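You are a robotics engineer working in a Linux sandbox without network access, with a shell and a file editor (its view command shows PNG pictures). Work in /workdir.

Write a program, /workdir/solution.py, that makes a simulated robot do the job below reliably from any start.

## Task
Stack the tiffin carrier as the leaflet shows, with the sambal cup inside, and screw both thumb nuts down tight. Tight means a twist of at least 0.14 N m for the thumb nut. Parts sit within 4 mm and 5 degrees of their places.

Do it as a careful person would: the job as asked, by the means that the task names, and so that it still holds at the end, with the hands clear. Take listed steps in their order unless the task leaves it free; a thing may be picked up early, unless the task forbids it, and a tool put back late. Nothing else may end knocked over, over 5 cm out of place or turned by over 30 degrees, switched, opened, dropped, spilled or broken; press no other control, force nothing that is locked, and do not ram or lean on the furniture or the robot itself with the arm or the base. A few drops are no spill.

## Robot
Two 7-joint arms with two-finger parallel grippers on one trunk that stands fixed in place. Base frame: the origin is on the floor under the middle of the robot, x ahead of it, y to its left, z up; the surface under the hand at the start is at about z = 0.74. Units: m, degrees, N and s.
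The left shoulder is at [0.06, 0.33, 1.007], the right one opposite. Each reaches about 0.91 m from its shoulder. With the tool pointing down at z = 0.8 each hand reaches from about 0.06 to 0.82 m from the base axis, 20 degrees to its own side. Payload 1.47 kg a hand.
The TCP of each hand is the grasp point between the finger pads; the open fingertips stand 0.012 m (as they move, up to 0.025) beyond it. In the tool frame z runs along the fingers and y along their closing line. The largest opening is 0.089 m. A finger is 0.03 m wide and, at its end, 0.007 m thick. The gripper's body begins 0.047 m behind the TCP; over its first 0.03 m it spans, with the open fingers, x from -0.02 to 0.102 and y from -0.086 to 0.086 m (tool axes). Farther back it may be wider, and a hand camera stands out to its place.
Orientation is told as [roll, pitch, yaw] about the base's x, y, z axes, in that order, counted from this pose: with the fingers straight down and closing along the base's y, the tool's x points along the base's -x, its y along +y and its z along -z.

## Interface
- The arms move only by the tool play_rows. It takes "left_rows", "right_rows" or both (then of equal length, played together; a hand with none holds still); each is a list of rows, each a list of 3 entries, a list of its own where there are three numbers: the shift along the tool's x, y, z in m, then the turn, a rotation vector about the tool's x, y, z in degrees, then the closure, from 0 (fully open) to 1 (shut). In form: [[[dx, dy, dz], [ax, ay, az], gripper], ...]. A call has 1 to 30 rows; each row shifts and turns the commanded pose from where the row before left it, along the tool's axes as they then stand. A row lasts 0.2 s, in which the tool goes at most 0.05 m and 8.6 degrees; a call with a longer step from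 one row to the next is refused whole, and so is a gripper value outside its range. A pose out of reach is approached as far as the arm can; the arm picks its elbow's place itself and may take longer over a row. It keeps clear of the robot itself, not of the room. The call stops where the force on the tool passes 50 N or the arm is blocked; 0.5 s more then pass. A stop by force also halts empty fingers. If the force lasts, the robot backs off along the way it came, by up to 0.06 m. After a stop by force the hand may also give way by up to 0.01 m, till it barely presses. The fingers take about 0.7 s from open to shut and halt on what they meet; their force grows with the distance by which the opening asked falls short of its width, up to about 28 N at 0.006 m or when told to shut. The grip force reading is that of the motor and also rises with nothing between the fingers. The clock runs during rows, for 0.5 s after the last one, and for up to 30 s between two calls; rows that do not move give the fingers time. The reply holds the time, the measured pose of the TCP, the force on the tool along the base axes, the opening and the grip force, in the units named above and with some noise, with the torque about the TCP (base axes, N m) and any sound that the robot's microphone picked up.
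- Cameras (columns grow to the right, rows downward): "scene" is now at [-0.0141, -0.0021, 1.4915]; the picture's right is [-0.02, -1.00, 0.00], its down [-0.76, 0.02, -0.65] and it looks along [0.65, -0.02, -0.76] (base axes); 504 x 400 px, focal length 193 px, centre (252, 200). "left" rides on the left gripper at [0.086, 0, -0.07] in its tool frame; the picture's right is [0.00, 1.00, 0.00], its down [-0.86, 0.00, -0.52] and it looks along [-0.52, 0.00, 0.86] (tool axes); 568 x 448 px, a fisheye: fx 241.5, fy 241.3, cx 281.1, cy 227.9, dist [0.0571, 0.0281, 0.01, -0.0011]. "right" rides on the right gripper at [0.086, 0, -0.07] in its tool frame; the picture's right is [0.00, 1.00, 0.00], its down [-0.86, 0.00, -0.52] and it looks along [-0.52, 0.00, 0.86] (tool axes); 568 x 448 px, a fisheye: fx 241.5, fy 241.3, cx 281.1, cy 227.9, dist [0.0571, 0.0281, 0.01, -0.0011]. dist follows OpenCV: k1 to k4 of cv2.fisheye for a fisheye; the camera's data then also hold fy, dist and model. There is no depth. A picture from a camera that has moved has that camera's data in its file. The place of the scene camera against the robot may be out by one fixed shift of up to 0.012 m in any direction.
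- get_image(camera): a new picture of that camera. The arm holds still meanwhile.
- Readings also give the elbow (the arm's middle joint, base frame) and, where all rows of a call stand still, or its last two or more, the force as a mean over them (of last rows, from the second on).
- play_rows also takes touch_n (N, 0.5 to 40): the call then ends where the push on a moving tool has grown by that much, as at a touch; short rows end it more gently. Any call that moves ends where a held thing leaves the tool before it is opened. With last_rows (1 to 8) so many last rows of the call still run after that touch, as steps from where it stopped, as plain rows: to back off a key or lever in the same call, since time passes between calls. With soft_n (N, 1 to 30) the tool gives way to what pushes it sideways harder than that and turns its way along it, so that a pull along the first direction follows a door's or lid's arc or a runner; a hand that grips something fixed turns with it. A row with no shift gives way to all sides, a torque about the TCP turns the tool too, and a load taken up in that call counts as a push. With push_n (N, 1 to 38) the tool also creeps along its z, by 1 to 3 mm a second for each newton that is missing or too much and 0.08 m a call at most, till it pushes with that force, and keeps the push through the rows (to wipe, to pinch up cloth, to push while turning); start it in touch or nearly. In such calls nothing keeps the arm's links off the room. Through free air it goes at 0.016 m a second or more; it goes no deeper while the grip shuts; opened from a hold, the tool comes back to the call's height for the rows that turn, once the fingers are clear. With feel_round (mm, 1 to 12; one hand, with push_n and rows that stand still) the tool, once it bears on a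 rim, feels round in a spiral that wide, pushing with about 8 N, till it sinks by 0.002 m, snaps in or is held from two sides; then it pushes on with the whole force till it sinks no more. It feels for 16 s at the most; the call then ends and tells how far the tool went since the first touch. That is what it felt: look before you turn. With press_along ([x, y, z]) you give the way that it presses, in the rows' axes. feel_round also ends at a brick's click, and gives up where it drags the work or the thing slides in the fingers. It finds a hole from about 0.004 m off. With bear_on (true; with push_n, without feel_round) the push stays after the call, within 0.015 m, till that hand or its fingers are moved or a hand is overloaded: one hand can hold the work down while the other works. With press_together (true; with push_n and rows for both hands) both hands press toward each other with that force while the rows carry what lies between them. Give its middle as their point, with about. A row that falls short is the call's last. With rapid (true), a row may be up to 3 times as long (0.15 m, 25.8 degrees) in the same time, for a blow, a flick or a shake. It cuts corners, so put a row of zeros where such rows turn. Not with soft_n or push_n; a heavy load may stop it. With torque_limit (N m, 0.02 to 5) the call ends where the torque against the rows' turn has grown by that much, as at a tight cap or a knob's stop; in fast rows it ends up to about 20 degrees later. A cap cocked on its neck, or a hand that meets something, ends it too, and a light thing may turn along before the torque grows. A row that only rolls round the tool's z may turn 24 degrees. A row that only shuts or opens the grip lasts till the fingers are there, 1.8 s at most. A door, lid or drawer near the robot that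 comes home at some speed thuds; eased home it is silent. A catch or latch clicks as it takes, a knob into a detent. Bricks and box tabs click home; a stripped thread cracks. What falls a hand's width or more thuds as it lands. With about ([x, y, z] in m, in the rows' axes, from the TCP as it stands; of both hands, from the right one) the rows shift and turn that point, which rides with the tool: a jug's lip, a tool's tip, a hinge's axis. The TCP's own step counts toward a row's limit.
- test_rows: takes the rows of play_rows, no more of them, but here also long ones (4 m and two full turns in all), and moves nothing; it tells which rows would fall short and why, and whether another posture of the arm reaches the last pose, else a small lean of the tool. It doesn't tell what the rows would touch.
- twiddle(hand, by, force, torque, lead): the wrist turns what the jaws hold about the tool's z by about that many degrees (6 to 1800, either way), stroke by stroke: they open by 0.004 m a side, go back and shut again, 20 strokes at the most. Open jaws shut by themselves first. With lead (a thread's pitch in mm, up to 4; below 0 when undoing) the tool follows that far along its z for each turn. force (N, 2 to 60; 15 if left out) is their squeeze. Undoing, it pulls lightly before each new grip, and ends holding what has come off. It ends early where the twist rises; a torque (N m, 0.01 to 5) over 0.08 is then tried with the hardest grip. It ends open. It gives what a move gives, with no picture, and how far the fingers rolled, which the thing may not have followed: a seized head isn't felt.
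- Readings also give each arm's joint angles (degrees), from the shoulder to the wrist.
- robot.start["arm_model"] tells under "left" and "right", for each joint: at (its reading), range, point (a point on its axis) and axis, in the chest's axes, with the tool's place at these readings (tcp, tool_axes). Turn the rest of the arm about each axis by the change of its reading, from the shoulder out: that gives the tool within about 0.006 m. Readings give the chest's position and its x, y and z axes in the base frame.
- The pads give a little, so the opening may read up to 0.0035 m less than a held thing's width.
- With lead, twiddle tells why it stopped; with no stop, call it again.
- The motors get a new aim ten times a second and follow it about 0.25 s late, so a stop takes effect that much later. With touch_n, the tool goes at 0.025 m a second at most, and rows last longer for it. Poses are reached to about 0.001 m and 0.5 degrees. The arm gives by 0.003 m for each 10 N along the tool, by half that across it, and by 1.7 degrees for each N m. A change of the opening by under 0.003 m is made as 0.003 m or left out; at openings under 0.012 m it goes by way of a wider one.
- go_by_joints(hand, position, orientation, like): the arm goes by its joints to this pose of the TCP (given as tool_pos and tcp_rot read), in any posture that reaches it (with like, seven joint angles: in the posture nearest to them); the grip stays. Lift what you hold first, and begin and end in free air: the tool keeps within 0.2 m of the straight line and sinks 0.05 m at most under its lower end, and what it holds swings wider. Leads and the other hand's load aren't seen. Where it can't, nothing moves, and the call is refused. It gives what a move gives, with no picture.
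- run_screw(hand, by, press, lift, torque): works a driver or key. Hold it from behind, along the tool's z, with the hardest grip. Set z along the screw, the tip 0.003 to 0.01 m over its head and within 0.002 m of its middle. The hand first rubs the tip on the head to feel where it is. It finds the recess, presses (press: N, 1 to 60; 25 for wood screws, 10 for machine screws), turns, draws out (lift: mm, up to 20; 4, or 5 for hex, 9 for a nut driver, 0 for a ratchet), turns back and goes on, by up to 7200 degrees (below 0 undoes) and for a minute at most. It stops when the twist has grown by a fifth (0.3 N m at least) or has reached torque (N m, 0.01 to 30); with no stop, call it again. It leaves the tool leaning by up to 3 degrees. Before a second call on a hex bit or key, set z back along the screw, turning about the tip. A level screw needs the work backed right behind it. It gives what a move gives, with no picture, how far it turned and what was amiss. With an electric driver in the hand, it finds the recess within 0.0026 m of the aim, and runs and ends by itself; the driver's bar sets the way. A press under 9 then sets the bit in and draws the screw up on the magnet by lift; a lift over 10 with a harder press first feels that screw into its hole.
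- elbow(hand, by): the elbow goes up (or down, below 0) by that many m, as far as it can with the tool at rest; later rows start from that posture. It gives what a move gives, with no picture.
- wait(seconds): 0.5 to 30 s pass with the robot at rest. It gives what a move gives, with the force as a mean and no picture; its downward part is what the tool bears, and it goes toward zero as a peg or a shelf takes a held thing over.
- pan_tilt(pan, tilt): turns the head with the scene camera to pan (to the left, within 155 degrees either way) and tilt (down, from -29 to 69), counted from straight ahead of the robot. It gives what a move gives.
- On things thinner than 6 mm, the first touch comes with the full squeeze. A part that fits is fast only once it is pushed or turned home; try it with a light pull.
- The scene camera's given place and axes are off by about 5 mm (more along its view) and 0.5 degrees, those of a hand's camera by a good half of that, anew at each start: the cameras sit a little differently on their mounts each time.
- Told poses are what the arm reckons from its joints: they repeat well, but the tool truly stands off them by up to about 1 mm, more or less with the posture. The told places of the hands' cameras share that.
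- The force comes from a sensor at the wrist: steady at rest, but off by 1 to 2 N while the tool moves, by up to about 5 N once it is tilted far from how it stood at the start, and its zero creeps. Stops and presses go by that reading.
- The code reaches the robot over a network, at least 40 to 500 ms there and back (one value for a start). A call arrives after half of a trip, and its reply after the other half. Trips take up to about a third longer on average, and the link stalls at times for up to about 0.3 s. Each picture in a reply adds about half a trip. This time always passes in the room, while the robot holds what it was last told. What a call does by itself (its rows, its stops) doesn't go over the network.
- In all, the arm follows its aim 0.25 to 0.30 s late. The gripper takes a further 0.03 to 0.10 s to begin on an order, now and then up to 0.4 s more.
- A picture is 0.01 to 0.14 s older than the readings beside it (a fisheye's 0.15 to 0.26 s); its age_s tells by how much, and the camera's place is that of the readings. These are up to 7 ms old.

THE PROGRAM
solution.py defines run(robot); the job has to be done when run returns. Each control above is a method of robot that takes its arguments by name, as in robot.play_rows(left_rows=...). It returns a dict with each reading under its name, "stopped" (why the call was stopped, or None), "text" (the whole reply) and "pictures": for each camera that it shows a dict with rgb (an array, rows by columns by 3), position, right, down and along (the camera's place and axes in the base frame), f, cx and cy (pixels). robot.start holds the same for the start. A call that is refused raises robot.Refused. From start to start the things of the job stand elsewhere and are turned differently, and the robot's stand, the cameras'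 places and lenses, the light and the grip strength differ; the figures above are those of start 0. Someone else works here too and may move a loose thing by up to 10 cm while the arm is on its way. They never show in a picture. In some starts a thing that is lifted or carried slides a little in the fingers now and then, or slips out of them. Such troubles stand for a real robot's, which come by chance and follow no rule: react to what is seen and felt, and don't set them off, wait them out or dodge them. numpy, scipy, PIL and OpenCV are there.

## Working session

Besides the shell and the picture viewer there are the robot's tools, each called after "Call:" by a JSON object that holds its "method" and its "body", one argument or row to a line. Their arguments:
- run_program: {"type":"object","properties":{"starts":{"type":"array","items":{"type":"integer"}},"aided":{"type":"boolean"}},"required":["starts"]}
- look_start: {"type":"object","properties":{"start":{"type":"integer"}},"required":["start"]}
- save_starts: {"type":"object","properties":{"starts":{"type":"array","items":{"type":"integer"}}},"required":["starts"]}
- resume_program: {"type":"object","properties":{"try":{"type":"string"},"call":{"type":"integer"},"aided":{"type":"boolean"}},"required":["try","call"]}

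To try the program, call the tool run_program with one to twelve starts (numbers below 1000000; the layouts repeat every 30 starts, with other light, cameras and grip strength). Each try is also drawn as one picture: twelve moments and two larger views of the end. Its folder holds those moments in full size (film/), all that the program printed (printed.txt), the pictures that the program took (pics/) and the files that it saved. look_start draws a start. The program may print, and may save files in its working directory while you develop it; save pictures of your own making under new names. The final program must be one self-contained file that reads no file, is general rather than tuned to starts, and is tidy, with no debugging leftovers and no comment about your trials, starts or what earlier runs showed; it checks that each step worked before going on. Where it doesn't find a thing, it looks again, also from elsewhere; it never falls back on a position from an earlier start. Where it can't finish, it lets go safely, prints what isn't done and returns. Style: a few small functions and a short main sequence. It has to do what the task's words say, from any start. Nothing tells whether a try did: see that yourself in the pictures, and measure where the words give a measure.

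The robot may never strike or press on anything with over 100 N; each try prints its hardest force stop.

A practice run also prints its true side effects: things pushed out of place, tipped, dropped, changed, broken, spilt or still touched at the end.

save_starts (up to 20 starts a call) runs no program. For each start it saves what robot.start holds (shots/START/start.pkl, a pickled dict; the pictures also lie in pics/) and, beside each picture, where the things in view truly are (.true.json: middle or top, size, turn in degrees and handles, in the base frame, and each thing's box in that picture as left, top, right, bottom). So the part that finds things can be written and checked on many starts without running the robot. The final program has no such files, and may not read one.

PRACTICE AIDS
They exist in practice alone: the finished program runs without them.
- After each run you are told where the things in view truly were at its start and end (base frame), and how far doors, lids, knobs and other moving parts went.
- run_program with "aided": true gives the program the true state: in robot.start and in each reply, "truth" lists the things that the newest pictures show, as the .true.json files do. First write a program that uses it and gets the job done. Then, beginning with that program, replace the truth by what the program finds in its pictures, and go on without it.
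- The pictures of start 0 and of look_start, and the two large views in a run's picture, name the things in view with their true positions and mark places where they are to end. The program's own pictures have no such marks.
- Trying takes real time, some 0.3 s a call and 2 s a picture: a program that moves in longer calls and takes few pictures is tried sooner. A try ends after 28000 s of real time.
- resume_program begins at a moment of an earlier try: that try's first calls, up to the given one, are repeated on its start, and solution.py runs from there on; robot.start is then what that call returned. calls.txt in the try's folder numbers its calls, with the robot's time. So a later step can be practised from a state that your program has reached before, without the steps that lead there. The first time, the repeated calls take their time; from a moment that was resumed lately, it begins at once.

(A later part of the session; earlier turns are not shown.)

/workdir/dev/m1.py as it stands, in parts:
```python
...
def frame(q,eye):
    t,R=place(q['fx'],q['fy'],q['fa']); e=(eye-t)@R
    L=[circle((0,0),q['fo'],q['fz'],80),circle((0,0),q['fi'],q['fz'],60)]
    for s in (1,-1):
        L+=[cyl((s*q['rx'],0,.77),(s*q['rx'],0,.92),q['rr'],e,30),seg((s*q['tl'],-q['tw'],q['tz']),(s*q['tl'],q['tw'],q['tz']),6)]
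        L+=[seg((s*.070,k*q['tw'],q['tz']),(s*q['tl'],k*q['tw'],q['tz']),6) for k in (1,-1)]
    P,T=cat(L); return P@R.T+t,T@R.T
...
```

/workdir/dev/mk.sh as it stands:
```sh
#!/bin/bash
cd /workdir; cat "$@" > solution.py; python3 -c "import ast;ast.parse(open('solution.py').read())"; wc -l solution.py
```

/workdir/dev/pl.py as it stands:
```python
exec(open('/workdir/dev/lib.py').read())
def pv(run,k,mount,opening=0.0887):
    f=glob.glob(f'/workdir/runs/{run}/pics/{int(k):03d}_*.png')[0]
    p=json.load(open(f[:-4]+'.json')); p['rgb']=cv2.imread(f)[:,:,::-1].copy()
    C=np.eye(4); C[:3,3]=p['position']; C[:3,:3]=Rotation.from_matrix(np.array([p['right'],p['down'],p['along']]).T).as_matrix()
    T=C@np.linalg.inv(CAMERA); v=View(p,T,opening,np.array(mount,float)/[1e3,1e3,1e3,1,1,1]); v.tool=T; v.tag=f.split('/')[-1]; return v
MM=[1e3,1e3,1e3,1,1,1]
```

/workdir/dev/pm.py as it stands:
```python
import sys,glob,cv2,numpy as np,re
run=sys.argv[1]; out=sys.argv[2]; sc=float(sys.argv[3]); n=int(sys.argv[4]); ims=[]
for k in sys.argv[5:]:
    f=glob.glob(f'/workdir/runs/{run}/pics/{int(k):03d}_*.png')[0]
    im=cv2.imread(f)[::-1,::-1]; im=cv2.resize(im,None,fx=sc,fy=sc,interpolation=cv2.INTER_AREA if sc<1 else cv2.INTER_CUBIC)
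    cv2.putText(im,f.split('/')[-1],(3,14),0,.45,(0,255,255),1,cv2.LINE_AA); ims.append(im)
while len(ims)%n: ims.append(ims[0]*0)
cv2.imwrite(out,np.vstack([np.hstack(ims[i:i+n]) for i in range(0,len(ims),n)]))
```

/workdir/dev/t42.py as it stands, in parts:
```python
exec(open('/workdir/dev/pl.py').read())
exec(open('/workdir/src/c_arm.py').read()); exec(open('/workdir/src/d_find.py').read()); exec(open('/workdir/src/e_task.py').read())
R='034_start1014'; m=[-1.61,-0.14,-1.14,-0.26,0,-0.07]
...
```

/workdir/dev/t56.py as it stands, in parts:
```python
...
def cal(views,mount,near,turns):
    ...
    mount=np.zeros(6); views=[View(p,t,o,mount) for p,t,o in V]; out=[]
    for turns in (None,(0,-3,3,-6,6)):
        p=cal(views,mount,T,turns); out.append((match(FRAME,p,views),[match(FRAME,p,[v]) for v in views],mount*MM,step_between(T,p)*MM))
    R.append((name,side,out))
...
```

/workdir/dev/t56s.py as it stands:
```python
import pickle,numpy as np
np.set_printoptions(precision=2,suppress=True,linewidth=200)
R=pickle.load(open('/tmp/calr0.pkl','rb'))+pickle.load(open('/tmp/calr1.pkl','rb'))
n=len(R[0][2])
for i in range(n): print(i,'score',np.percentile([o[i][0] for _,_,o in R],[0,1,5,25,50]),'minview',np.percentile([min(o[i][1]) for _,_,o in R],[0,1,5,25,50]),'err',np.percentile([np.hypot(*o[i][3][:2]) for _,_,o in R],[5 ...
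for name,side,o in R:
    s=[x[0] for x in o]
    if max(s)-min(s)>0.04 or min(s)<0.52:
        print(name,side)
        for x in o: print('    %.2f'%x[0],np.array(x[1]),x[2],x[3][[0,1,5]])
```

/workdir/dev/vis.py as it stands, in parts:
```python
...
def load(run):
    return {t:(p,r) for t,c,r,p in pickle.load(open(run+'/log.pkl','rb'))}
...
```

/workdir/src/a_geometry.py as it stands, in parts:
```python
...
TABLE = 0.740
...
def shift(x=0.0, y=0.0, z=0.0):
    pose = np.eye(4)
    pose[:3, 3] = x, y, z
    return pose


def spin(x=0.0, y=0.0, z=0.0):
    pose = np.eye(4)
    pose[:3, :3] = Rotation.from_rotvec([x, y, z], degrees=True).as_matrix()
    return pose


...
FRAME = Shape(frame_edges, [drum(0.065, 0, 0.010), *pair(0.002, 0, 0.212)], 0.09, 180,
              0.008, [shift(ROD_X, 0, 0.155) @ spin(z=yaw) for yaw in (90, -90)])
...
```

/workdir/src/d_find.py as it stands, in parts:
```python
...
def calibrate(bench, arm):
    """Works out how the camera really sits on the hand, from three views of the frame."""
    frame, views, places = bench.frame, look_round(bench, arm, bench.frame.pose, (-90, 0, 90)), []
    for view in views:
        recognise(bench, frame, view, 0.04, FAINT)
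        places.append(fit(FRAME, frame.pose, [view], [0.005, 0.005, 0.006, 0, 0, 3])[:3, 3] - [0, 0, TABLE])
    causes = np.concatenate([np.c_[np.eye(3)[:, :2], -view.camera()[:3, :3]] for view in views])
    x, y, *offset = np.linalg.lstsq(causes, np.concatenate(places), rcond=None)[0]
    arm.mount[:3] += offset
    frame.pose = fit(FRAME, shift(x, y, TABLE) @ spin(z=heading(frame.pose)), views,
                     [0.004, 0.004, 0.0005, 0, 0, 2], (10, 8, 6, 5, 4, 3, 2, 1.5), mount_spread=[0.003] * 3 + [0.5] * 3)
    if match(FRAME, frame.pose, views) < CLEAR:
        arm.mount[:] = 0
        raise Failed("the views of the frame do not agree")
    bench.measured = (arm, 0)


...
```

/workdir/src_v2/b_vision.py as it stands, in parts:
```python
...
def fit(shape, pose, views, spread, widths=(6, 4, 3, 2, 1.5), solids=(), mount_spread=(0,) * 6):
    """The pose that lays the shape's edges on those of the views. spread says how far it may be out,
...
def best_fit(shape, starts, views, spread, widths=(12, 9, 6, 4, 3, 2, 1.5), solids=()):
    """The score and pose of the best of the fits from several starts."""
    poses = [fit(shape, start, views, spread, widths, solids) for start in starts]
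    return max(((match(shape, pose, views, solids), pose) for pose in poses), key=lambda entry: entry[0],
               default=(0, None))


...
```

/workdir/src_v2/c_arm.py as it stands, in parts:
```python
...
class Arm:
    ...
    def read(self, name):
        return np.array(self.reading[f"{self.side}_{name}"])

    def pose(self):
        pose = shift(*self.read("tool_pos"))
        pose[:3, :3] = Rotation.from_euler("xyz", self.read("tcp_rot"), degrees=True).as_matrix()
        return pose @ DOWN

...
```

```bash
cd /workdir; python - <<'E'
def sub(f,a,b):
    s=open(f).read(); assert s.count(a)==1,(f,a,s.count(a)); open(f,'w').write(s.replace(a,b))
sub('src/d_find.py','''        places.append(fit(FRAME, frame.pose, [view], [0.005, 0.005, 0.006, 0, 0, 3])[:3, 3] - [0, 0, TABLE])
''','''        starts = [frame.pose @ spin(z=yaw) for yaw in (0, -3, 3, -6, 6)]
        _, frame.pose = best_fit(FRAME, starts, [view], [0.005, 0.005, 0.006, 0, 0, 3])
        places.append(frame.pose[:3, 3] - [0, 0, TABLE])
''')
s=open('dev/t56.py').read()
s=s.replace("for turns in (None,(0,-3,3,-6,6)):\n        p=cal(views,mount,T,turns)","for turns in ((0,-3,3,-6,6),):\n        p=cal(views,mount,T@shift(*np.random.normal(0,.003,2)),turns)")
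open('dev/t56.py','w').write(s)
E
export OMP_NUM_THREADS=1 OPENBLAS_NUM_THREADS=1; time (python dev/t56.py 0 & python dev/t56.py 1; wait); python dev/t56s.py; grep -E "^(26[4-9]|27[0-3]) " runs/045_start1036/trace.txt | cut -c1-260; ls runs/045_start1036/pics | sed -n '95,112p' | tr '\n' ' '
```

```text
0 score [0.61 0.62 0.63 0.67 0.69] minview [0.55 0.57 0.58 0.62 0.64] err [0.58 1.24 1.66 1.82]
264 play_rows r n=1 {} t=467.4 p=[0.5355, -0.1804, 0.8351] r=[0.0, 0.1, -90.5] F=[0.2, 0.3, 0.0] T=[-0.07, 0.04, 0.0] o=0.0409 g=0.1 J=[14.8, 15.6, 2.8, 120.6, -0.9, 43.8, -71.5] e=[0.1839, -0.295, 1.2751] 
265 play_rows r n=9 {'touch_n': 4} t=469.8 p=[0.5353, -0.1802, 0.7944] r=[-0.1, 0.1, -90.5] F=[0.2, 0.2, -0.1] T=[-0.05, 0.03, 0.0] o=0.0409 g=0.0 J=[14.7, 20.3, 2.8, 121.8, -1.4, 37.9, -71.2] e=[0.2051, -0.2888, 1.2641] 
266 play_rows r n=1 {} t=471.0 p=[0.5354, -0.1802, 0.7944] r=[-0.1, 0.1, -90.7] F=[0.4, -0.2, 0.3] T=[0.03, 0.04, -0.01] o=0.0167 g=27.3 J=[14.7, 20.3, 2.7, 121.8, -1.3, 38.0, -71.0] e=[0.2051, -0.2888, 1.2641] 
267 play_rows r n=1 {} t=471.8 p=[0.535, -0.1803, 0.824] r=[-0.1, 0.1, -90.7] F=[-0.5, 0.1, -0.7] T=[0.02, 0.06, -0.02] o=0.017 g=0.5 J=[14.5, 16.8, 3.0, 121.0, -1.1, 42.3, -71.1] e=[0.19, -0.294, 1.272] 
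268 wait r n=0 {'seconds': 0.5} t=472.9 p=[0.5354, -0.1803, 0.8244] r=[0.0, 0.1, -90.7] F=[-0.1, 0.1, -0.3] T=[-0.03, 0.0, -0.01] o=0.0 g=18.1 J=[14.5, 16.8, 3.0, 121.0, -1.1, 42.3, -71.1] e=[0.19, -0.294, 1.272] 
269 get_image {'camera': 'right'}
270 play_rows r n=1 {} t=474.4 p=[0.5354, -0.1803, 0.8244] r=[0.0, 0.1, -90.7] F=[0.0, 0.1, -0.2] T=[-0.03, -0.01, 0.0] o=0.0301 g=0.0 J=[14.5, 16.8, 3.0, 121.0, -1.1, 42.3, -71.1] e=[0.19, -0.294, 1.272] 
271 play_rows r n=4 {} t=475.9 p=[0.5353, -0.1807, 0.8844] r=[0.0, 0.1, -90.7] F=[-0.1, 0.0, -0.2] T=[-0.02, -0.02, -0.01] o=0.0301 g=0.0 J=[14.1, 10.8, 3.4, 117.9, -0.7, 51.2, -71.4] e=[0.1622, -0.3009, 1.285] 
272 play_rows r n=1 {} t=477.2 p=[0.5355, -0.1806, 0.8843] r=[0.0, 0.1, -90.7] F=[-0.2, 0.4, -0.2] T=[-0.08, -0.03, -0.01] o=0.0887 g=0.1 J=[14.1, 10.9, 3.4, 117.9, -0.7, 51.3, -71.5] e=[0.1629, -0.3008, 1.2847] 
273 play_rows r n=4 {} t=478.7 p=[0.5349, -0.1808, 1.0246] r=[0.0, 0.2, -90.7] F=[0.1, 0.0, -0.2] T=[-0.01, 0.01, 0.0] o=0.0887 g=0.0 J=[13.6, 3.7, 3.9, 103.0, -0.1, 73.2, -71.8] e=[0.1279, -0.3101, 1.2961] 
280_right.json 280_right.png 283_right.json 283_right.png 286_right.json 286_right.png 291_right.json 291_right.png 300_right.json 300_right.png 308_right.json 308_right.png 312_right.json 312_right.png 316_left.json 316_left.png 319_right.json 319_right.png 
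real	2m14.074s
user	4m16.109s
sys	0m1.558s
```

```bash
cd /workdir; dev/mk.sh src/*.py; cp solution.py dev/final_v3.py; rm -rf src_v3; cp -r src src_v3; awk 'length>120' solution.py | wc -l; python -m pyflakes solution.py 2>&1 | head; diff dev/final_v2.py solution.py
```

```text
1144 solution.py
0
python3.13: No module named pyflakes
144,145c144
< def tin_edges(eye):
<     dark = [outline(0.0624, 0.0558, 0.058, eye), outline(0.0589, 0.058, 0.0554, eye)[:, ::-1]]
---
> def ear_edges(eye):
151c150,154
<     return dark, plain
---
>     return [], plain
> 
> 
> def tin_edges(eye):
>     return [outline(0.0624, 0.0558, 0.058, eye), outline(0.0589, 0.058, 0.0554, eye)[:, ::-1]], ear_edges(eye)[1]
260a264
> EARS = Shape(ear_edges, TIN.solids, TIN.radius, 180, 0, [])
611c615
< SURE, CLEAR, FAINT, BARE = 0.50, 0.38, 0.28, 0.20
---
> SURE, CLEAR, FAINT, BARE, TRACE = 0.50, 0.38, 0.28, 0.20, 0.12
774a779,786
>     if apart(thing.pose, before) > 0.02:
>         raise Failed(f"the {thing.name} has moved")
> 
> 
> def check_ears(part, pose, views, least):
>     """A tin's rim fits any way round, so its ears have to show too."""
>     if part.shape is TIN and match(EARS, pose, views) < least:
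>         raise Failed(f"the ears of the {part.name} are not where they should be")
795c807,809
<         places.append(fit(FRAME, frame.pose, [view], [0.005, 0.005, 0.006, 0, 0, 3])[:3, 3] - [0, 0, TABLE])
---
>         starts = [frame.pose @ spin(z=yaw) for yaw in (0, -3, 3, -6, 6)]
>         _, frame.pose = best_fit(FRAME, starts, [view], [0.005, 0.005, 0.006, 0, 0, 3])
>         places.append(frame.pose[:3, 3] - [0, 0, TABLE])
832a847
>     check_ears(part, pose, views, TRACE)
926a942
>     check_ears(part, pose, [view], CLEAR)
```

Call:
{"method": "run_program", "body": {
  "starts": [1048,1049,1050,1051,1052,1053,1054,1055,1056,1057,1058,1059],
  "aided": false
}}

```text
start 1048: the program ran to its end; ended at 1049 s after 494 calls; force stops 0; side effects: none; picture: runs/046_start1048/film.png
truly, at the start (base frame, m): carrier frame middle [0.56, -0.117, 0.847], turned -80.0 degrees; green tiffin tin middle [0.627, -0.473, 0.773], turned 2.0 degrees; yellow tiffin tin middle [0.615, 0.245, 0.773], turned 0.0 degrees; red tiffin tin middle [0.615, 0.095, 0.773], turned 0.0 degrees; sambal cup middle [0.495, 0.17, 0.761], turned 180.0 degrees; tiffin lid middle [0.646, -0.329, 0.76], turned -178.0 degrees; carrying handle middle [0.498, -0.39, 0.769], turned -88.0 degrees; thumb nut middle [0.498, 0.038, 0.752], turned -90.0 degrees; beige tray middle [0.58, 0.17, 0.747], turned -90.0 degrees; cream tray middle [0.594, -0.406, 0.747], turned -88.0 degrees
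truly, at the end (base frame, m): carrier frame middle [0.541, -0.083, 0.847], turned -128.0 degrees; green tiffin tin middle [0.542, -0.083, 0.774], turned 51.0 degrees; yellow tiffin tin middle [0.542, -0.083, 0.826], turned 52.0 degrees; red tiffin tin middle [0.541, -0.084, 0.878], turned 51.0 degrees; tiffin lid middle [0.542, -0.083, 0.917], turned -158.0 degrees; carrying handle middle [0.541, -0.083, 0.958], turned 51.0 degrees; thumb nut middle [0.59, -0.022, 0.946], turned -56.0 degrees; thumb nut middle [0.492, -0.144, 0.946], turned 84.0 degrees; beige tray middle [0.58, 0.17, 0.747], turned -90.0 degrees; cream tray middle [0.594, -0.406, 0.747], turned -88.0 degrees; tiffin leaflet middle [0.853, 0.142, 0.873], turned -84.0 degrees
Trouble: the fingers do not close on the sambal cup
Trouble: the sambal cup does not sit in its place
The carrier is stacked and both thumb nuts are tight.

start 1049: the program ran to its end; ended at 1001 s after 460 calls; force stops 0; side effects: none; picture: runs/046_start1049/film.png
truly, at the start (base frame, m): carrier frame middle [0.654, 0.008, 0.847], turned 160.0 degrees; green tiffin tin middle [0.66, -0.368, 0.773], turned 0.0 degrees; yellow tiffin tin middle [0.651, 0.348, 0.773], turned -1.0 degrees; red tiffin tin middle [0.649, 0.198, 0.773], turned -1.0 degrees; sambal cup middle [0.53, 0.275, 0.761], turned 179.0 degrees; tiffin lid middle [0.685, -0.225, 0.76], turned 180.0 degrees; carrying handle middle [0.535, -0.28, 0.769], turned -90.0 degrees; thumb nut middle [0.521, 0.36, 0.752], turned 179.0 degrees; thumb nut middle [0.516, 0.169, 0.752], turned 120.0 degrees; cream tray middle [0.63, -0.3, 0.747], turned -90.0 degrees; beige tray middle [0.615, 0.274, 0.747], turned -91.0 degrees
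truly, at the end (base frame, m): carrier frame middle [0.534, 0.026, 0.847], turned 159.0 degrees; green tiffin tin middle [0.536, 0.026, 0.774], turned -21.0 degrees; yellow tiffin tin middle [0.534, 0.024, 0.826], turned -21.0 degrees; red tiffin tin middle [0.535, 0.025, 0.878], turned -21.0 degrees; tiffin lid middle [0.536, 0.025, 0.917], turned -171.0 degrees; carrying handle middle [0.535, 0.025, 0.958], turned 158.0 degrees; thumb nut middle [0.607, -0.002, 0.946], turned 161.0 degrees; thumb nut middle [0.461, 0.053, 0.946], turned 41.0 degrees; beige tray middle [0.615, 0.274, 0.747], turned -91.0 degrees; cream tray middle [0.63, -0.3, 0.747], turned -90.0 degrees
The carrier is stacked and both thumb nuts are tight.

start 1050: the program ran to its end; ended at 1292 s after 504 calls; force stops 0; side effects: none; picture: runs/046_start1050/film.png
truly, at the start (base frame, m): carrier frame middle [0.552, -0.076, 0.847], turned -154.0 degrees; green tiffin tin middle [0.639, -0.425, 0.773], turned 5.0 degrees; yellow tiffin tin middle [0.594, 0.285, 0.773], turned 2.0 degrees; red tiffin tin middle [0.601, 0.135, 0.773], turned 2.0 degrees; sambal cup middle [0.478, 0.205, 0.761], turned -178.0 degrees; tiffin lid middle [0.666, -0.279, 0.76], turned -176.0 degrees; carrying handle middle [0.507, -0.348, 0.769], turned -85.0 degrees; thumb nut middle [0.464, 0.29, 0.752], turned -178.0 degrees; thumb nut middle [0.471, 0.12, 0.752], turned -178.0 degrees; beige tray middle [0.563, 0.209, 0.747], turned -88.0 degrees; cream tray middle [0.604, -0.36, 0.747], turned -85.0 degrees
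truly, at the end (base frame, m): carrier frame middle [0.543, -0.081, 0.847], turned -136.0 degrees; green tiffin tin middle [0.543, -0.08, 0.774], turned 44.0 degrees; yellow tiffin tin middle [0.543, -0.082, 0.826], turned 44.0 degrees; red tiffin tin middle [0.543, -0.081, 0.878], turned 44.0 degrees; tiffin lid middle [0.542, -0.081, 0.917], turned -166.0 degrees; carrying handle middle [0.543, -0.081, 0.958], turned 44.0 degrees; thumb nut middle [0.598, -0.026, 0.946], turned -165.0 degrees; thumb nut middle [0.487, -0.136, 0.946], turned 75.0 degrees; beige tray middle [0.563, 0.209, 0.747], turned -88.0 degrees; cream tray middle [0.604, -0.36, 0.747], turned -85.0 degrees; tiffin leaflet middle [0.854, 0.261, 0.873], turned -87.0 degrees
Trouble: the handle does not sit right in the fingers
Trouble: the handle does not sit in its place
The carrier is stacked and both thumb nuts are tight.

start 1051: the program ran to its end; ended at 1058 s after 447 calls; force stops 0; side effects: none; picture: runs/046_start1051/film.png
truly, at the start (base frame, m): carrier frame middle [0.586, -0.065, 0.847], turned 20.0 degrees; green tiffin tin middle [0.634, -0.421, 0.773], turned 4.0 degrees; yellow tiffin tin middle [0.605, 0.286, 0.773], turned 0.0 degrees; red tiffin tin middle [0.605, 0.136, 0.773], turned 0.0 degrees; sambal cup middle [0.485, 0.212, 0.761], turned 180.0 degrees; tiffin lid middle [0.648, -0.276, 0.76], turned -176.0 degrees; carrying handle middle [0.503, -0.343, 0.769], turned -86.0 degrees; thumb nut middle [0.475, 0.297, 0.752], turned 180.0 degrees; thumb nut middle [0.475, 0.127, 0.752], turned 180.0 degrees; cream tray middle [0.599, -0.355, 0.747], turned -86.0 degrees; beige tray middle [0.57, 0.212, 0.747], turned -90.0 degrees
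truly, at the end (base frame, m): carrier frame middle [0.561, -0.062, 0.847], turned 49.0 degrees; green tiffin tin middle [0.562, -0.062, 0.774], turned 49.0 degrees; yellow tiffin tin middle [0.562, -0.061, 0.826], turned 49.0 degrees; red tiffin tin middle [0.562, -0.062, 0.878], turned 49.0 degrees; tiffin lid middle [0.561, -0.061, 0.917], turned -161.0 degrees; carrying handle middle [0.562, -0.061, 0.958], turned 49.0 degrees; thumb nut middle [0.612, -0.003, 0.946], turned -161.0 degrees; thumb nut middle [0.51, -0.121, 0.946], turned 79.0 degrees; beige tray middle [0.57, 0.212, 0.747], turned -90.0 degrees; cream tray middle [0.599, -0.355, 0.747], turned -86.0 degrees
The carrier is stacked and both thumb nuts are tight.

start 1052: the program ran to its end; ended at 1104 s after 443 calls; force stops 0; side effects: none; picture: runs/046_start1052/film.png
truly, at the start (base frame, m): carrier frame middle [0.666, 0.022, 0.847], turned 170.0 degrees; green tiffin tin middle [0.727, -0.316, 0.773], turned 3.0 degrees; yellow tiffin tin middle [0.708, 0.386, 0.773], turned 3.0 degrees; red tiffin tin middle [0.717, 0.236, 0.773], turned 3.0 degrees; sambal cup middle [0.592, 0.304, 0.761], turned -177.0 degrees; tiffin lid middle [0.745, -0.172, 0.76], turned -177.0 degrees; carrying handle middle [0.598, -0.234, 0.769], turned -87.0 degrees; thumb nut middle [0.577, 0.388, 0.752], turned -177.0 degrees; thumb nut middle [0.584, 0.185, 0.752], turned 31.0 degrees; cream tray middle [0.694, -0.249, 0.747], turned -87.0 degrees; beige tray middle [0.677, 0.309, 0.747], turned -87.0 degrees; hall door lever middle [0.189, 0.672, 1.021], turned to -0.0 degrees (shut 0.0, open 40.0)
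truly, at the end (base frame, m): carrier frame middle [0.589, 0.041, 0.847], turned -152.0 degrees; green tiffin tin middle [0.588, 0.041, 0.774], turned 29.0 degrees; yellow tiffin tin middle [0.589, 0.041, 0.826], turned 28.0 degrees; red tiffin tin middle [0.59, 0.04, 0.878], turned 28.0 degrees; tiffin lid middle [0.59, 0.04, 0.917], turned -122.0 degrees; carrying handle middle [0.59, 0.04, 0.958], turned -152.0 degrees; thumb nut middle [0.658, 0.078, 0.946], turned -179.0 degrees; thumb nut middle [0.521, 0.004, 0.946], turned -63.0 degrees; beige tray middle [0.677, 0.309, 0.747], turned -87.0 degrees; cream tray middle [0.694, -0.249, 0.747], turned -87.0 degrees; hall door lever middle [0.189, 0.672, 1.021], turned to -0.0 degrees (shut 0.0, open 40.0)
truly, parts that move: hall door lever turns from 0 (shut) to 40 (open) degrees: -0 at the start, -0 to -0 on the way, -0 at the end
The carrier is stacked and both thumb nuts are tight.

start 1053: the program ran to its end; ended at 1047 s after 443 calls; force stops 0; side effects: none; picture: runs/046_start1053/film.png
truly, at the start (base frame, m): carrier frame middle [0.649, -0.058, 0.847], turned 133.0 degrees; green tiffin tin middle [0.722, -0.415, 0.773], turned -4.0 degrees; yellow tiffin tin middle [0.712, 0.295, 0.773], turned 1.0 degrees; red tiffin tin middle [0.714, 0.145, 0.773], turned 1.0 degrees; sambal cup middle [0.593, 0.218, 0.761], turned -179.0 degrees; tiffin lid middle [0.755, -0.274, 0.76], turned 176.0 degrees; carrying handle middle [0.602, -0.32, 0.769], turned -94.0 degrees; thumb nut middle [0.582, 0.303, 0.752], turned -179.0 degrees; thumb nut middle [0.584, 0.133, 0.752], turned -179.0 degrees; beige tray middle [0.678, 0.219, 0.747], turned -89.0 degrees; cream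 tray middle [0.696, -0.346, 0.747], turned -94.0 degrees
truly, at the end (base frame, m): carrier frame middle [0.589, -0.018, 0.847], turned 43.0 degrees; green tiffin tin middle [0.589, -0.017, 0.774], turned 43.0 degrees; yellow tiffin tin middle [0.589, -0.017, 0.826], turned 43.0 degrees; red tiffin tin middle [0.59, -0.018, 0.878], turned 43.0 degrees; tiffin lid middle [0.589, -0.017, 0.917], turned -167.0 degrees; carrying handle middle [0.59, -0.018, 0.958], turned -137.0 degrees; thumb nut middle [0.532, -0.072, 0.946], turned -166.0 degrees; thumb nut middle [0.646, 0.035, 0.946], turned 104.0 degrees; beige tray middle [0.678, 0.219, 0.747], turned -89.0 degrees; cream tray middle [0.696, -0.346, 0.747], turned -94.0 degrees; hall door lever middle [0.189, 0.572, 1.021], turned to -0.0 degrees (shut 0.0, open 40.0)
truly, parts that move: hall door lever turns from 0 (shut) to 40 (open) degrees: -0 at the start, -0 to -0 on the way, -0 at the end
The carrier is stacked and both thumb nuts are tight.

start 1054: the program ran to its end; ended at 1085 s after 463 calls; force stops 0; side effects: none; picture: runs/046_start1054/film.png
truly, at the start (base frame, m): carrier frame middle [0.696, -0.089, 0.847], turned 167.0 degrees; green tiffin tin middle [0.652, -0.421, 0.773], turned -5.0 degrees; yellow tiffin tin middle [0.66, 0.29, 0.773], turned -2.0 degrees; red tiffin tin middle [0.653, 0.14, 0.773], turned -2.0 degrees; sambal cup middle [0.537, 0.22, 0.761], turned 178.0 degrees; tiffin lid middle [0.688, -0.28, 0.76], turned 175.0 degrees; carrying handle middle [0.534, -0.323, 0.769], turned -95.0 degrees; thumb nut middle [0.53, 0.305, 0.752], turned 178.0 degrees; thumb nut middle [0.523, 0.135, 0.752], turned 178.0 degrees; beige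 tray middle [0.621, 0.216, 0.747], turned -92.0 degrees; hall door lever middle [0.139, 0.572, 1.021], turned to -0.0 degrees (shut 0.0, open 40.0)
truly, at the end (base frame, m): carrier frame middle [0.571, -0.043, 0.847], turned -134.0 degrees; green tiffin tin middle [0.572, -0.042, 0.774], turned 46.0 degrees; yellow tiffin tin middle [0.571, -0.043, 0.826], turned 46.0 degrees; red tiffin tin middle [0.572, -0.043, 0.878], turned 46.0 degrees; tiffin lid middle [0.571, -0.042, 0.917], turned -167.0 degrees; carrying handle middle [0.572, -0.042, 0.958], turned -134.0 degrees; thumb nut middle [0.625, 0.014, 0.946], turned -163.0 degrees; thumb nut middle [0.517, -0.099, 0.946], turned -161.0 degrees; beige tray middle [0.621, 0.216, 0.747], turned -92.0 degrees; cream tray middle [0.628, -0.35, 0.747], turned -95.0 degrees
truly, parts that move: hall door lever turns from 0 (shut) to 40 (open) degrees: -0 at the start, -0 to -0 on the way, -0 at the end
The carrier is stacked and both thumb nuts are tight.

start 1055: the program ran to its end; ended at 1017 s after 452 calls; force stops 0; side effects: none; picture: runs/046_start1055/film.png
truly, at the start (base frame, m): carrier frame middle [0.66, -0.015, 0.847], turned -77.0 degrees; green tiffin tin middle [0.695, -0.366, 0.773], turned 7.0 degrees; yellow tiffin tin middle [0.657, 0.349, 0.773], turned 1.0 degrees; red tiffin tin middle [0.659, 0.199, 0.773], turned 1.0 degrees; sambal cup middle [0.538, 0.273, 0.761], turned -179.0 degrees; tiffin lid middle [0.701, -0.221, 0.76], turned -173.0 degrees; carrying handle middle [0.56, -0.295, 0.769], turned -83.0 degrees; thumb nut middle [0.527, 0.358, 0.752], turned -179.0 degrees; thumb nut middle [0.537, 0.14, 0.752], turned -18.0 degrees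; beige tray middle [0.623, 0.274, 0.747], turned -89.0 degrees; cream tray middle [0.656, -0.303, 0.747], turned -83.0 degrees
truly, at the end (base frame, m): carrier frame middle [0.6, 0.001, 0.847], turned -123.0 degrees; green tiffin tin middle [0.602, 0.001, 0.774], turned 57.0 degrees; yellow tiffin tin middle [0.6, 0.002, 0.826], turned 56.0 degrees; red tiffin tin middle [0.601, 0.002, 0.878], turned 56.0 degrees; tiffin lid middle [0.602, 0.001, 0.917], turned -154.0 degrees; carrying handle middle [0.602, 0.001, 0.958], turned 56.0 degrees; thumb nut middle [0.557, -0.064, 0.946], turned 87.0 degrees; thumb nut middle [0.643, 0.066, 0.946], turned -82.0 degrees; beige tray middle [0.623, 0.274, 0.747], turned -89.0 degrees; cream tray middle [0.656, -0.303, 0.747], turned -83.0 degrees
The carrier is stacked and both thumb nuts are tight.

start 1056: the program ran to its end; ended at 989 s after 459 calls; force stops 0; side effects: none; picture: runs/046_start1056/film.png
truly, at the start (base frame, m): carrier frame middle [0.645, -0.113, 0.847], turned -139.0 degrees; green tiffin tin middle [0.71, -0.468, 0.773], turned 0.0 degrees; yellow tiffin tin middle [0.715, 0.245, 0.773], turned 0.0 degrees; red tiffin tin middle [0.715, 0.095, 0.773], turned 0.0 degrees; sambal cup middle [0.595, 0.17, 0.761], turned 180.0 degrees; tiffin lid middle [0.735, -0.325, 0.76], turned 180.0 degrees; carrying handle middle [0.585, -0.38, 0.769], turned -90.0 degrees; thumb nut middle [0.555, 0.337, 0.748], turned -103.0 degrees; thumb nut middle [0.585, 0.085, 0.752], turned 180.0 degrees; hall door lever middle [0.189, 0.522, 1.021], turned to -0.0 degrees (shut 0.0, open 40.0)
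truly, at the end (base frame, m): carrier frame middle [0.582, -0.073, 0.847], turned -127.0 degrees; green tiffin tin middle [0.583, -0.073, 0.774], turned 54.0 degrees; yellow tiffin tin middle [0.583, -0.073, 0.826], turned 53.0 degrees; red tiffin tin middle [0.583, -0.074, 0.878], turned 53.0 degrees; tiffin lid middle [0.582, -0.073, 0.917], turned -156.0 degrees; carrying handle middle [0.582, -0.073, 0.958], turned 53.0 degrees; thumb nut middle [0.536, -0.136, 0.946], turned -111.0 degrees; thumb nut middle [0.629, -0.01, 0.946], turned 114.0 degrees; cream tray middle [0.68, -0.4, 0.747], turned -90.0 degrees; beige tray middle [0.68, 0.17, 0.747], turned -90.0 degrees; hall door lever middle [0.189, 0.522, 1.021], turned to -0.0 degrees (shut 0.0, open 40.0)
truly, parts that move: hall door lever turns from 0 (shut) to 40 (open) degrees: -0 at the start, -0 to -0 on the way, -0 at the end
The carrier is stacked and both thumb nuts are tight.

start 1057: the program ran to its end; ended at 1046 s after 455 calls; force stops 0; side effects: none; picture: runs/046_start1057/film.png
truly, at the start (base frame, m): carrier frame middle [0.634, -0.009, 0.847], turned 59.0 degrees; green tiffin tin middle [0.655, -0.37, 0.773], turned -3.0 degrees; yellow tiffin tin middle [0.665, 0.345, 0.773], turned 0.0 degrees; red tiffin tin middle [0.665, 0.195, 0.773], turned 0.0 degrees; sambal cup middle [0.545, 0.27, 0.761], turned 180.0 degrees; tiffin lid middle [0.687, -0.229, 0.76], turned 177.0 degrees; carrying handle middle [0.534, -0.276, 0.769], turned -93.0 degrees; thumb nut middle [0.515, 0.44, 0.748], turned -91.0 degrees; thumb nut middle [0.535, 0.185, 0.752], turned 180.0 degrees; beige tray middle [0.63, 0.27, 0.747], turned -90.0 degrees
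truly, at the end (base frame, m): carrier frame middle [0.6, 0.001, 0.847], turned 59.0 degrees; green tiffin tin middle [0.601, 0.001, 0.774], turned 60.0 degrees; yellow tiffin tin middle [0.599, 0.0, 0.826], turned 59.0 degrees; red tiffin tin middle [0.601, 0.001, 0.878], turned 59.0 degrees; tiffin lid middle [0.6, 0.001, 0.917], turned -151.0 degrees; carrying handle middle [0.6, 0.002, 0.958], turned -121.0 degrees; thumb nut middle [0.56, -0.066, 0.946], turned 89.0 degrees; thumb nut middle [0.639, 0.068, 0.946], turned -150.0 degrees; cream tray middle [0.628, -0.301, 0.747], turned -93.0 degrees; beige tray middle [0.63, 0.27, 0.747], turned -90.0 degrees
truly, parts that move: hall door lever turns from 0 (shut) to 40 (open) degrees: -0 at the start, -0 to -0 on the way, -0 at the end
The carrier is stacked and both thumb nuts are tight.

start 1058: the program ran to its end; ended at 1061 s after 446 calls; force stops 0; side effects: none; picture: runs/046_start1058/film.png
truly, at the start (base frame, m): carrier frame middle [0.72, 0.084, 0.847], turned -164.0 degrees; green tiffin tin middle [0.739, -0.281, 0.773], turned 12.0 degrees; yellow tiffin tin middle [0.715, 0.445, 0.773], turned 0.0 degrees; red tiffin tin middle [0.715, 0.295, 0.773], turned 0.0 degrees; sambal cup middle [0.595, 0.37, 0.761], turned -180.0 degrees; tiffin lid middle [0.75, -0.125, 0.76], turned -180.0 degrees; carrying handle middle [0.601, -0.18, 0.769], turned -90.0 degrees; thumb nut middle [0.746, 0.538, 0.748], turned 69.0 degrees; thumb nut middle [0.585, 0.285, 0.752], turned 180.0 degrees; cream tray middle [0.696, -0.2, 0.747], turned -90.0 degrees
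truly, at the end (base frame, m): carrier frame middle [0.594, 0.049, 0.847], turned -144.0 degrees; green tiffin tin middle [0.594, 0.05, 0.774], turned 36.0 degrees; yellow tiffin tin middle [0.593, 0.05, 0.826], turned 36.0 degrees; red tiffin tin middle [0.594, 0.048, 0.878], turned 36.0 degrees; tiffin lid middle [0.594, 0.047, 0.917], turned -174.0 degrees; carrying handle middle [0.593, 0.048, 0.958], turned -144.0 degrees; thumb nut middle [0.531, 0.003, 0.946], turned -15.0 degrees; thumb nut middle [0.657, 0.095, 0.946], turned -173.0 degrees; beige tray middle [0.68, 0.37, 0.747], turned -90.0 degrees; cream tray middle [0.696, -0.2, 0.747], turned -90.0 degrees
The carrier is stacked and both thumb nuts are tight.

start 1059: the program ran to its end; ended at 1130 s after 490 calls; force stops 0; side effects: none; picture: runs/046_start1059/film.png
truly, at the start (base frame, m): carrier frame middle [0.695, -0.019, 0.847], turned 84.0 degrees; green tiffin tin middle [0.71, -0.368, 0.773], turned 0.0 degrees; yellow tiffin tin middle [0.713, 0.347, 0.773], turned -4.0 degrees; red tiffin tin middle [0.704, 0.197, 0.773], turned -4.0 degrees; sambal cup middle [0.589, 0.279, 0.761], turned 176.0 degrees; tiffin lid middle [0.735, -0.225, 0.76], turned 180.0 degrees; carrying handle middle [0.585, -0.28, 0.769], turned -90.0 degrees; thumb nut middle [0.584, 0.365, 0.752], turned 176.0 degrees; thumb nut middle [0.559, 0.183, 0.752], turned -29.0 degrees; cream tray middle [0.68, -0.3, 0.747], turned -90.0 degrees; hall door lever middle [0.189, 0.622, 1.021], turned to -0.0 degrees (shut 0.0, open 40.0); beige tray middle [0.674, 0.274, 0.747], turned -94.0 degrees
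truly, at the end (base frame, m): carrier frame middle [0.603, 0.008, 0.847], turned 62.0 degrees; green tiffin tin middle [0.604, 0.008, 0.774], turned 62.0 degrees; yellow tiffin tin middle [0.603, 0.008, 0.826], turned 62.0 degrees; red tiffin tin middle [0.604, 0.007, 0.878], turned 62.0 degrees; tiffin lid middle [0.604, 0.008, 0.917], turned -148.0 degrees; carrying handle middle [0.604, 0.008, 0.958], turned -118.0 degrees; thumb nut middle [0.566, -0.061, 0.946], turned 92.0 degrees; thumb nut middle [0.639, 0.077, 0.946], turned 7.0 degrees; beige tray middle [0.674, 0.274, 0.747], turned -94.0 degrees; cream tray middle [0.68, -0.3, 0.747], turned -90.0 degrees; hall door lever middle [0.189, 0.622, 1.021], turned to -0.0 degrees (shut 0.0, open 40.0)
truly, parts that move: hall door lever turns from 0 (shut) to 40 (open) degrees: -0 at the start, -0 to -0 on the way, -0 at the end
The carrier is stacked and both thumb nuts are tight.
```

View /workdir/runs/046_start1050/film.png

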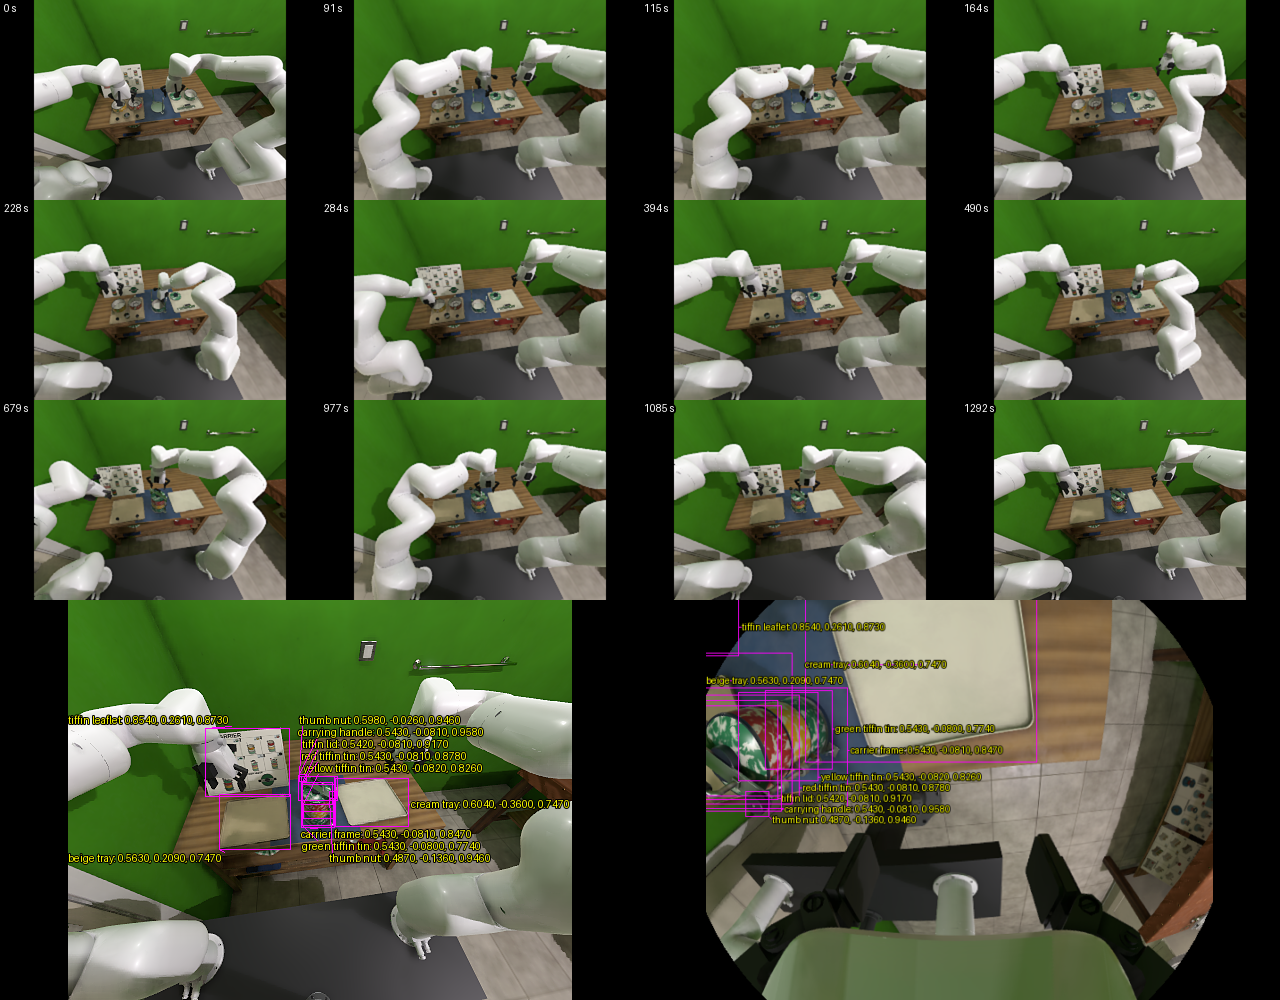

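```bash
cd /workdir; cat > dev/cupcheck.py <<'E'
import sys,glob,json,cv2,numpy as np
ims=[]
for run in sorted(glob.glob(f'/workdir/runs/{sys.argv[1]}_start*')):
    F=[f for f in sorted(glob.glob(run+'/pics/*.png')) if not f.split('/')[-1].startswith('000')]
    J=[json.load(open(f[:-4]+'.json')) for f in F]; side=[f[:-4].split('_')[-1] for f in F]
    runs_=[]; 
    for i,s in enumerate(side):
        if runs_ and runs_[-1][0]==s: runs_[-1][1].append(i)
        else: runs_.append((s,[i]))
    long=[k for k,(s,I) in enumerate(runs_) if s=='left' and len(I)>=14]
    i=runs_[long[0]+1][1][0]
    im=cv2.imread(F[i])[::-1,::-1][150:420,134:434].copy(); cv2.putText(im,run[-4:]+' '+F[i].split('/')[-1],(3,14),0,.45,(0,255,255),1,cv2.LINE_AA); ims.append(im)
while len(ims)%6: ims.append(ims[0]*0)
cv2.imwrite('/tmp/a.png',np.vstack([np.hstack(ims[i:i+6]) for i in range(0,len(ims),6)]))
E
python dev/cupcheck.py 046
```

```text
(no output)
```

View /tmp/a.png

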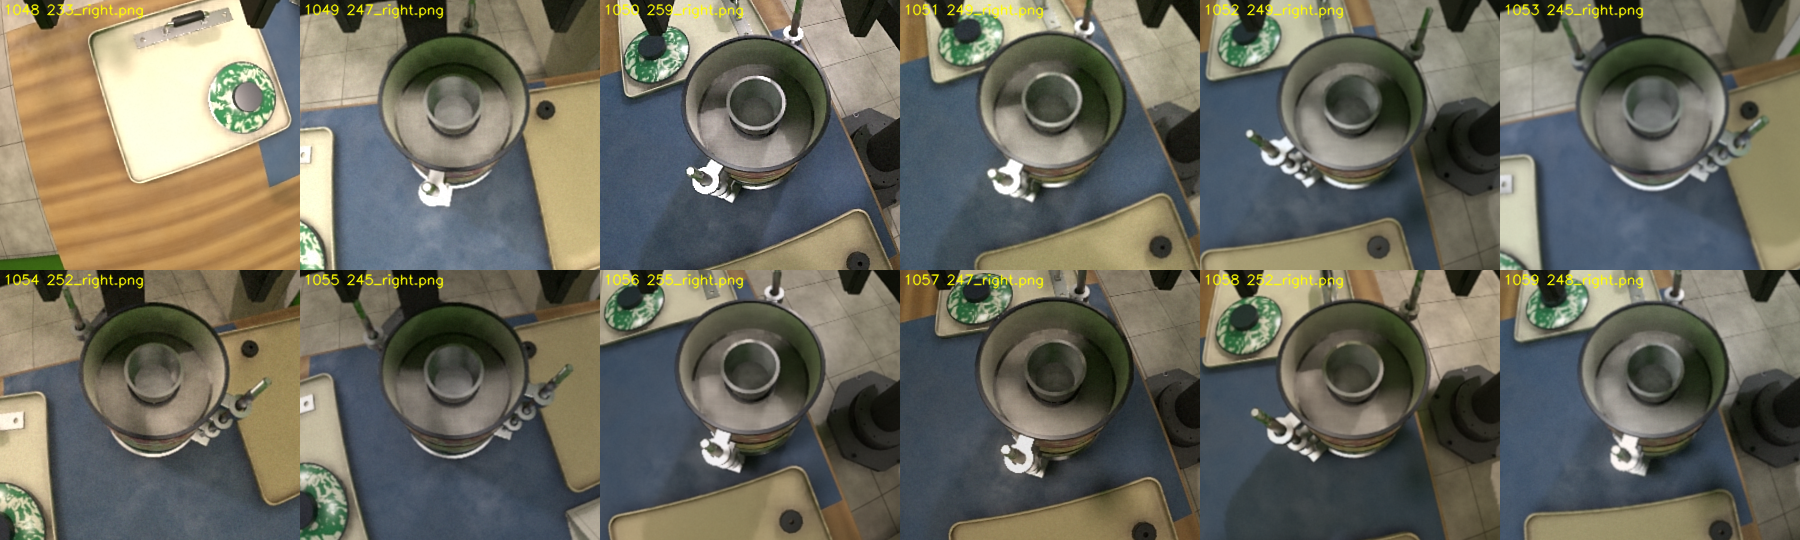

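```bash
cd /workdir; ls runs/046_start1048/pics/*.png | sed 's#.*/##;s/.png//' | sed -n '38,64p' | tr '\n' ' '; echo; ls runs/046_start1050/pics/*.png | sed 's#.*/##;s/.png//' | sed -n '50,74p' | tr '\n' ' '
```

```text
223_left 226_left 229_left 233_right 236_left 240_right 243_left 248_left 257_left 262_left 276_left 279_left 285_right 288_right 291_right 295_right 305_right 310_right 323_right 326_right 329_right 333_right 343_right 348_right 359_right 363_right 368_left 
300_right 303_right 307_right 316_right 324_right 327_right 332_left 335_right 338_left 342_right 345_right 349_right 359_right 364_right 375_right 379_right 384_left 387_left 390_left 394_left 403_left 408_left 419_left 423_left 427_left 
```

```bash
cd /workdir; ls runs/046_start1048/pics/*.png | sed 's#.*/##;s/.png//' | sed -n '35,38p' | tr '\n' ' '; python dev/pm.py 046_start1048 /tmp/b1.png 0.8 4 $(ls runs/046_start1048/pics/*.png | sed 's#.*/##;s/_.*//' | sed -n '37p') 229 248 285; python dev/pm.py 046_start1050 /tmp/b2.png 0.8 4 307 316 335 345; python -c "
import cv2,numpy as np
cv2.imwrite('/tmp/b.png',np.vstack([cv2.imread('/tmp/b1.png'),cv2.imread('/tmp/b2.png')]))"
```

```text
200_left 203_left 208_left 223_left 
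```

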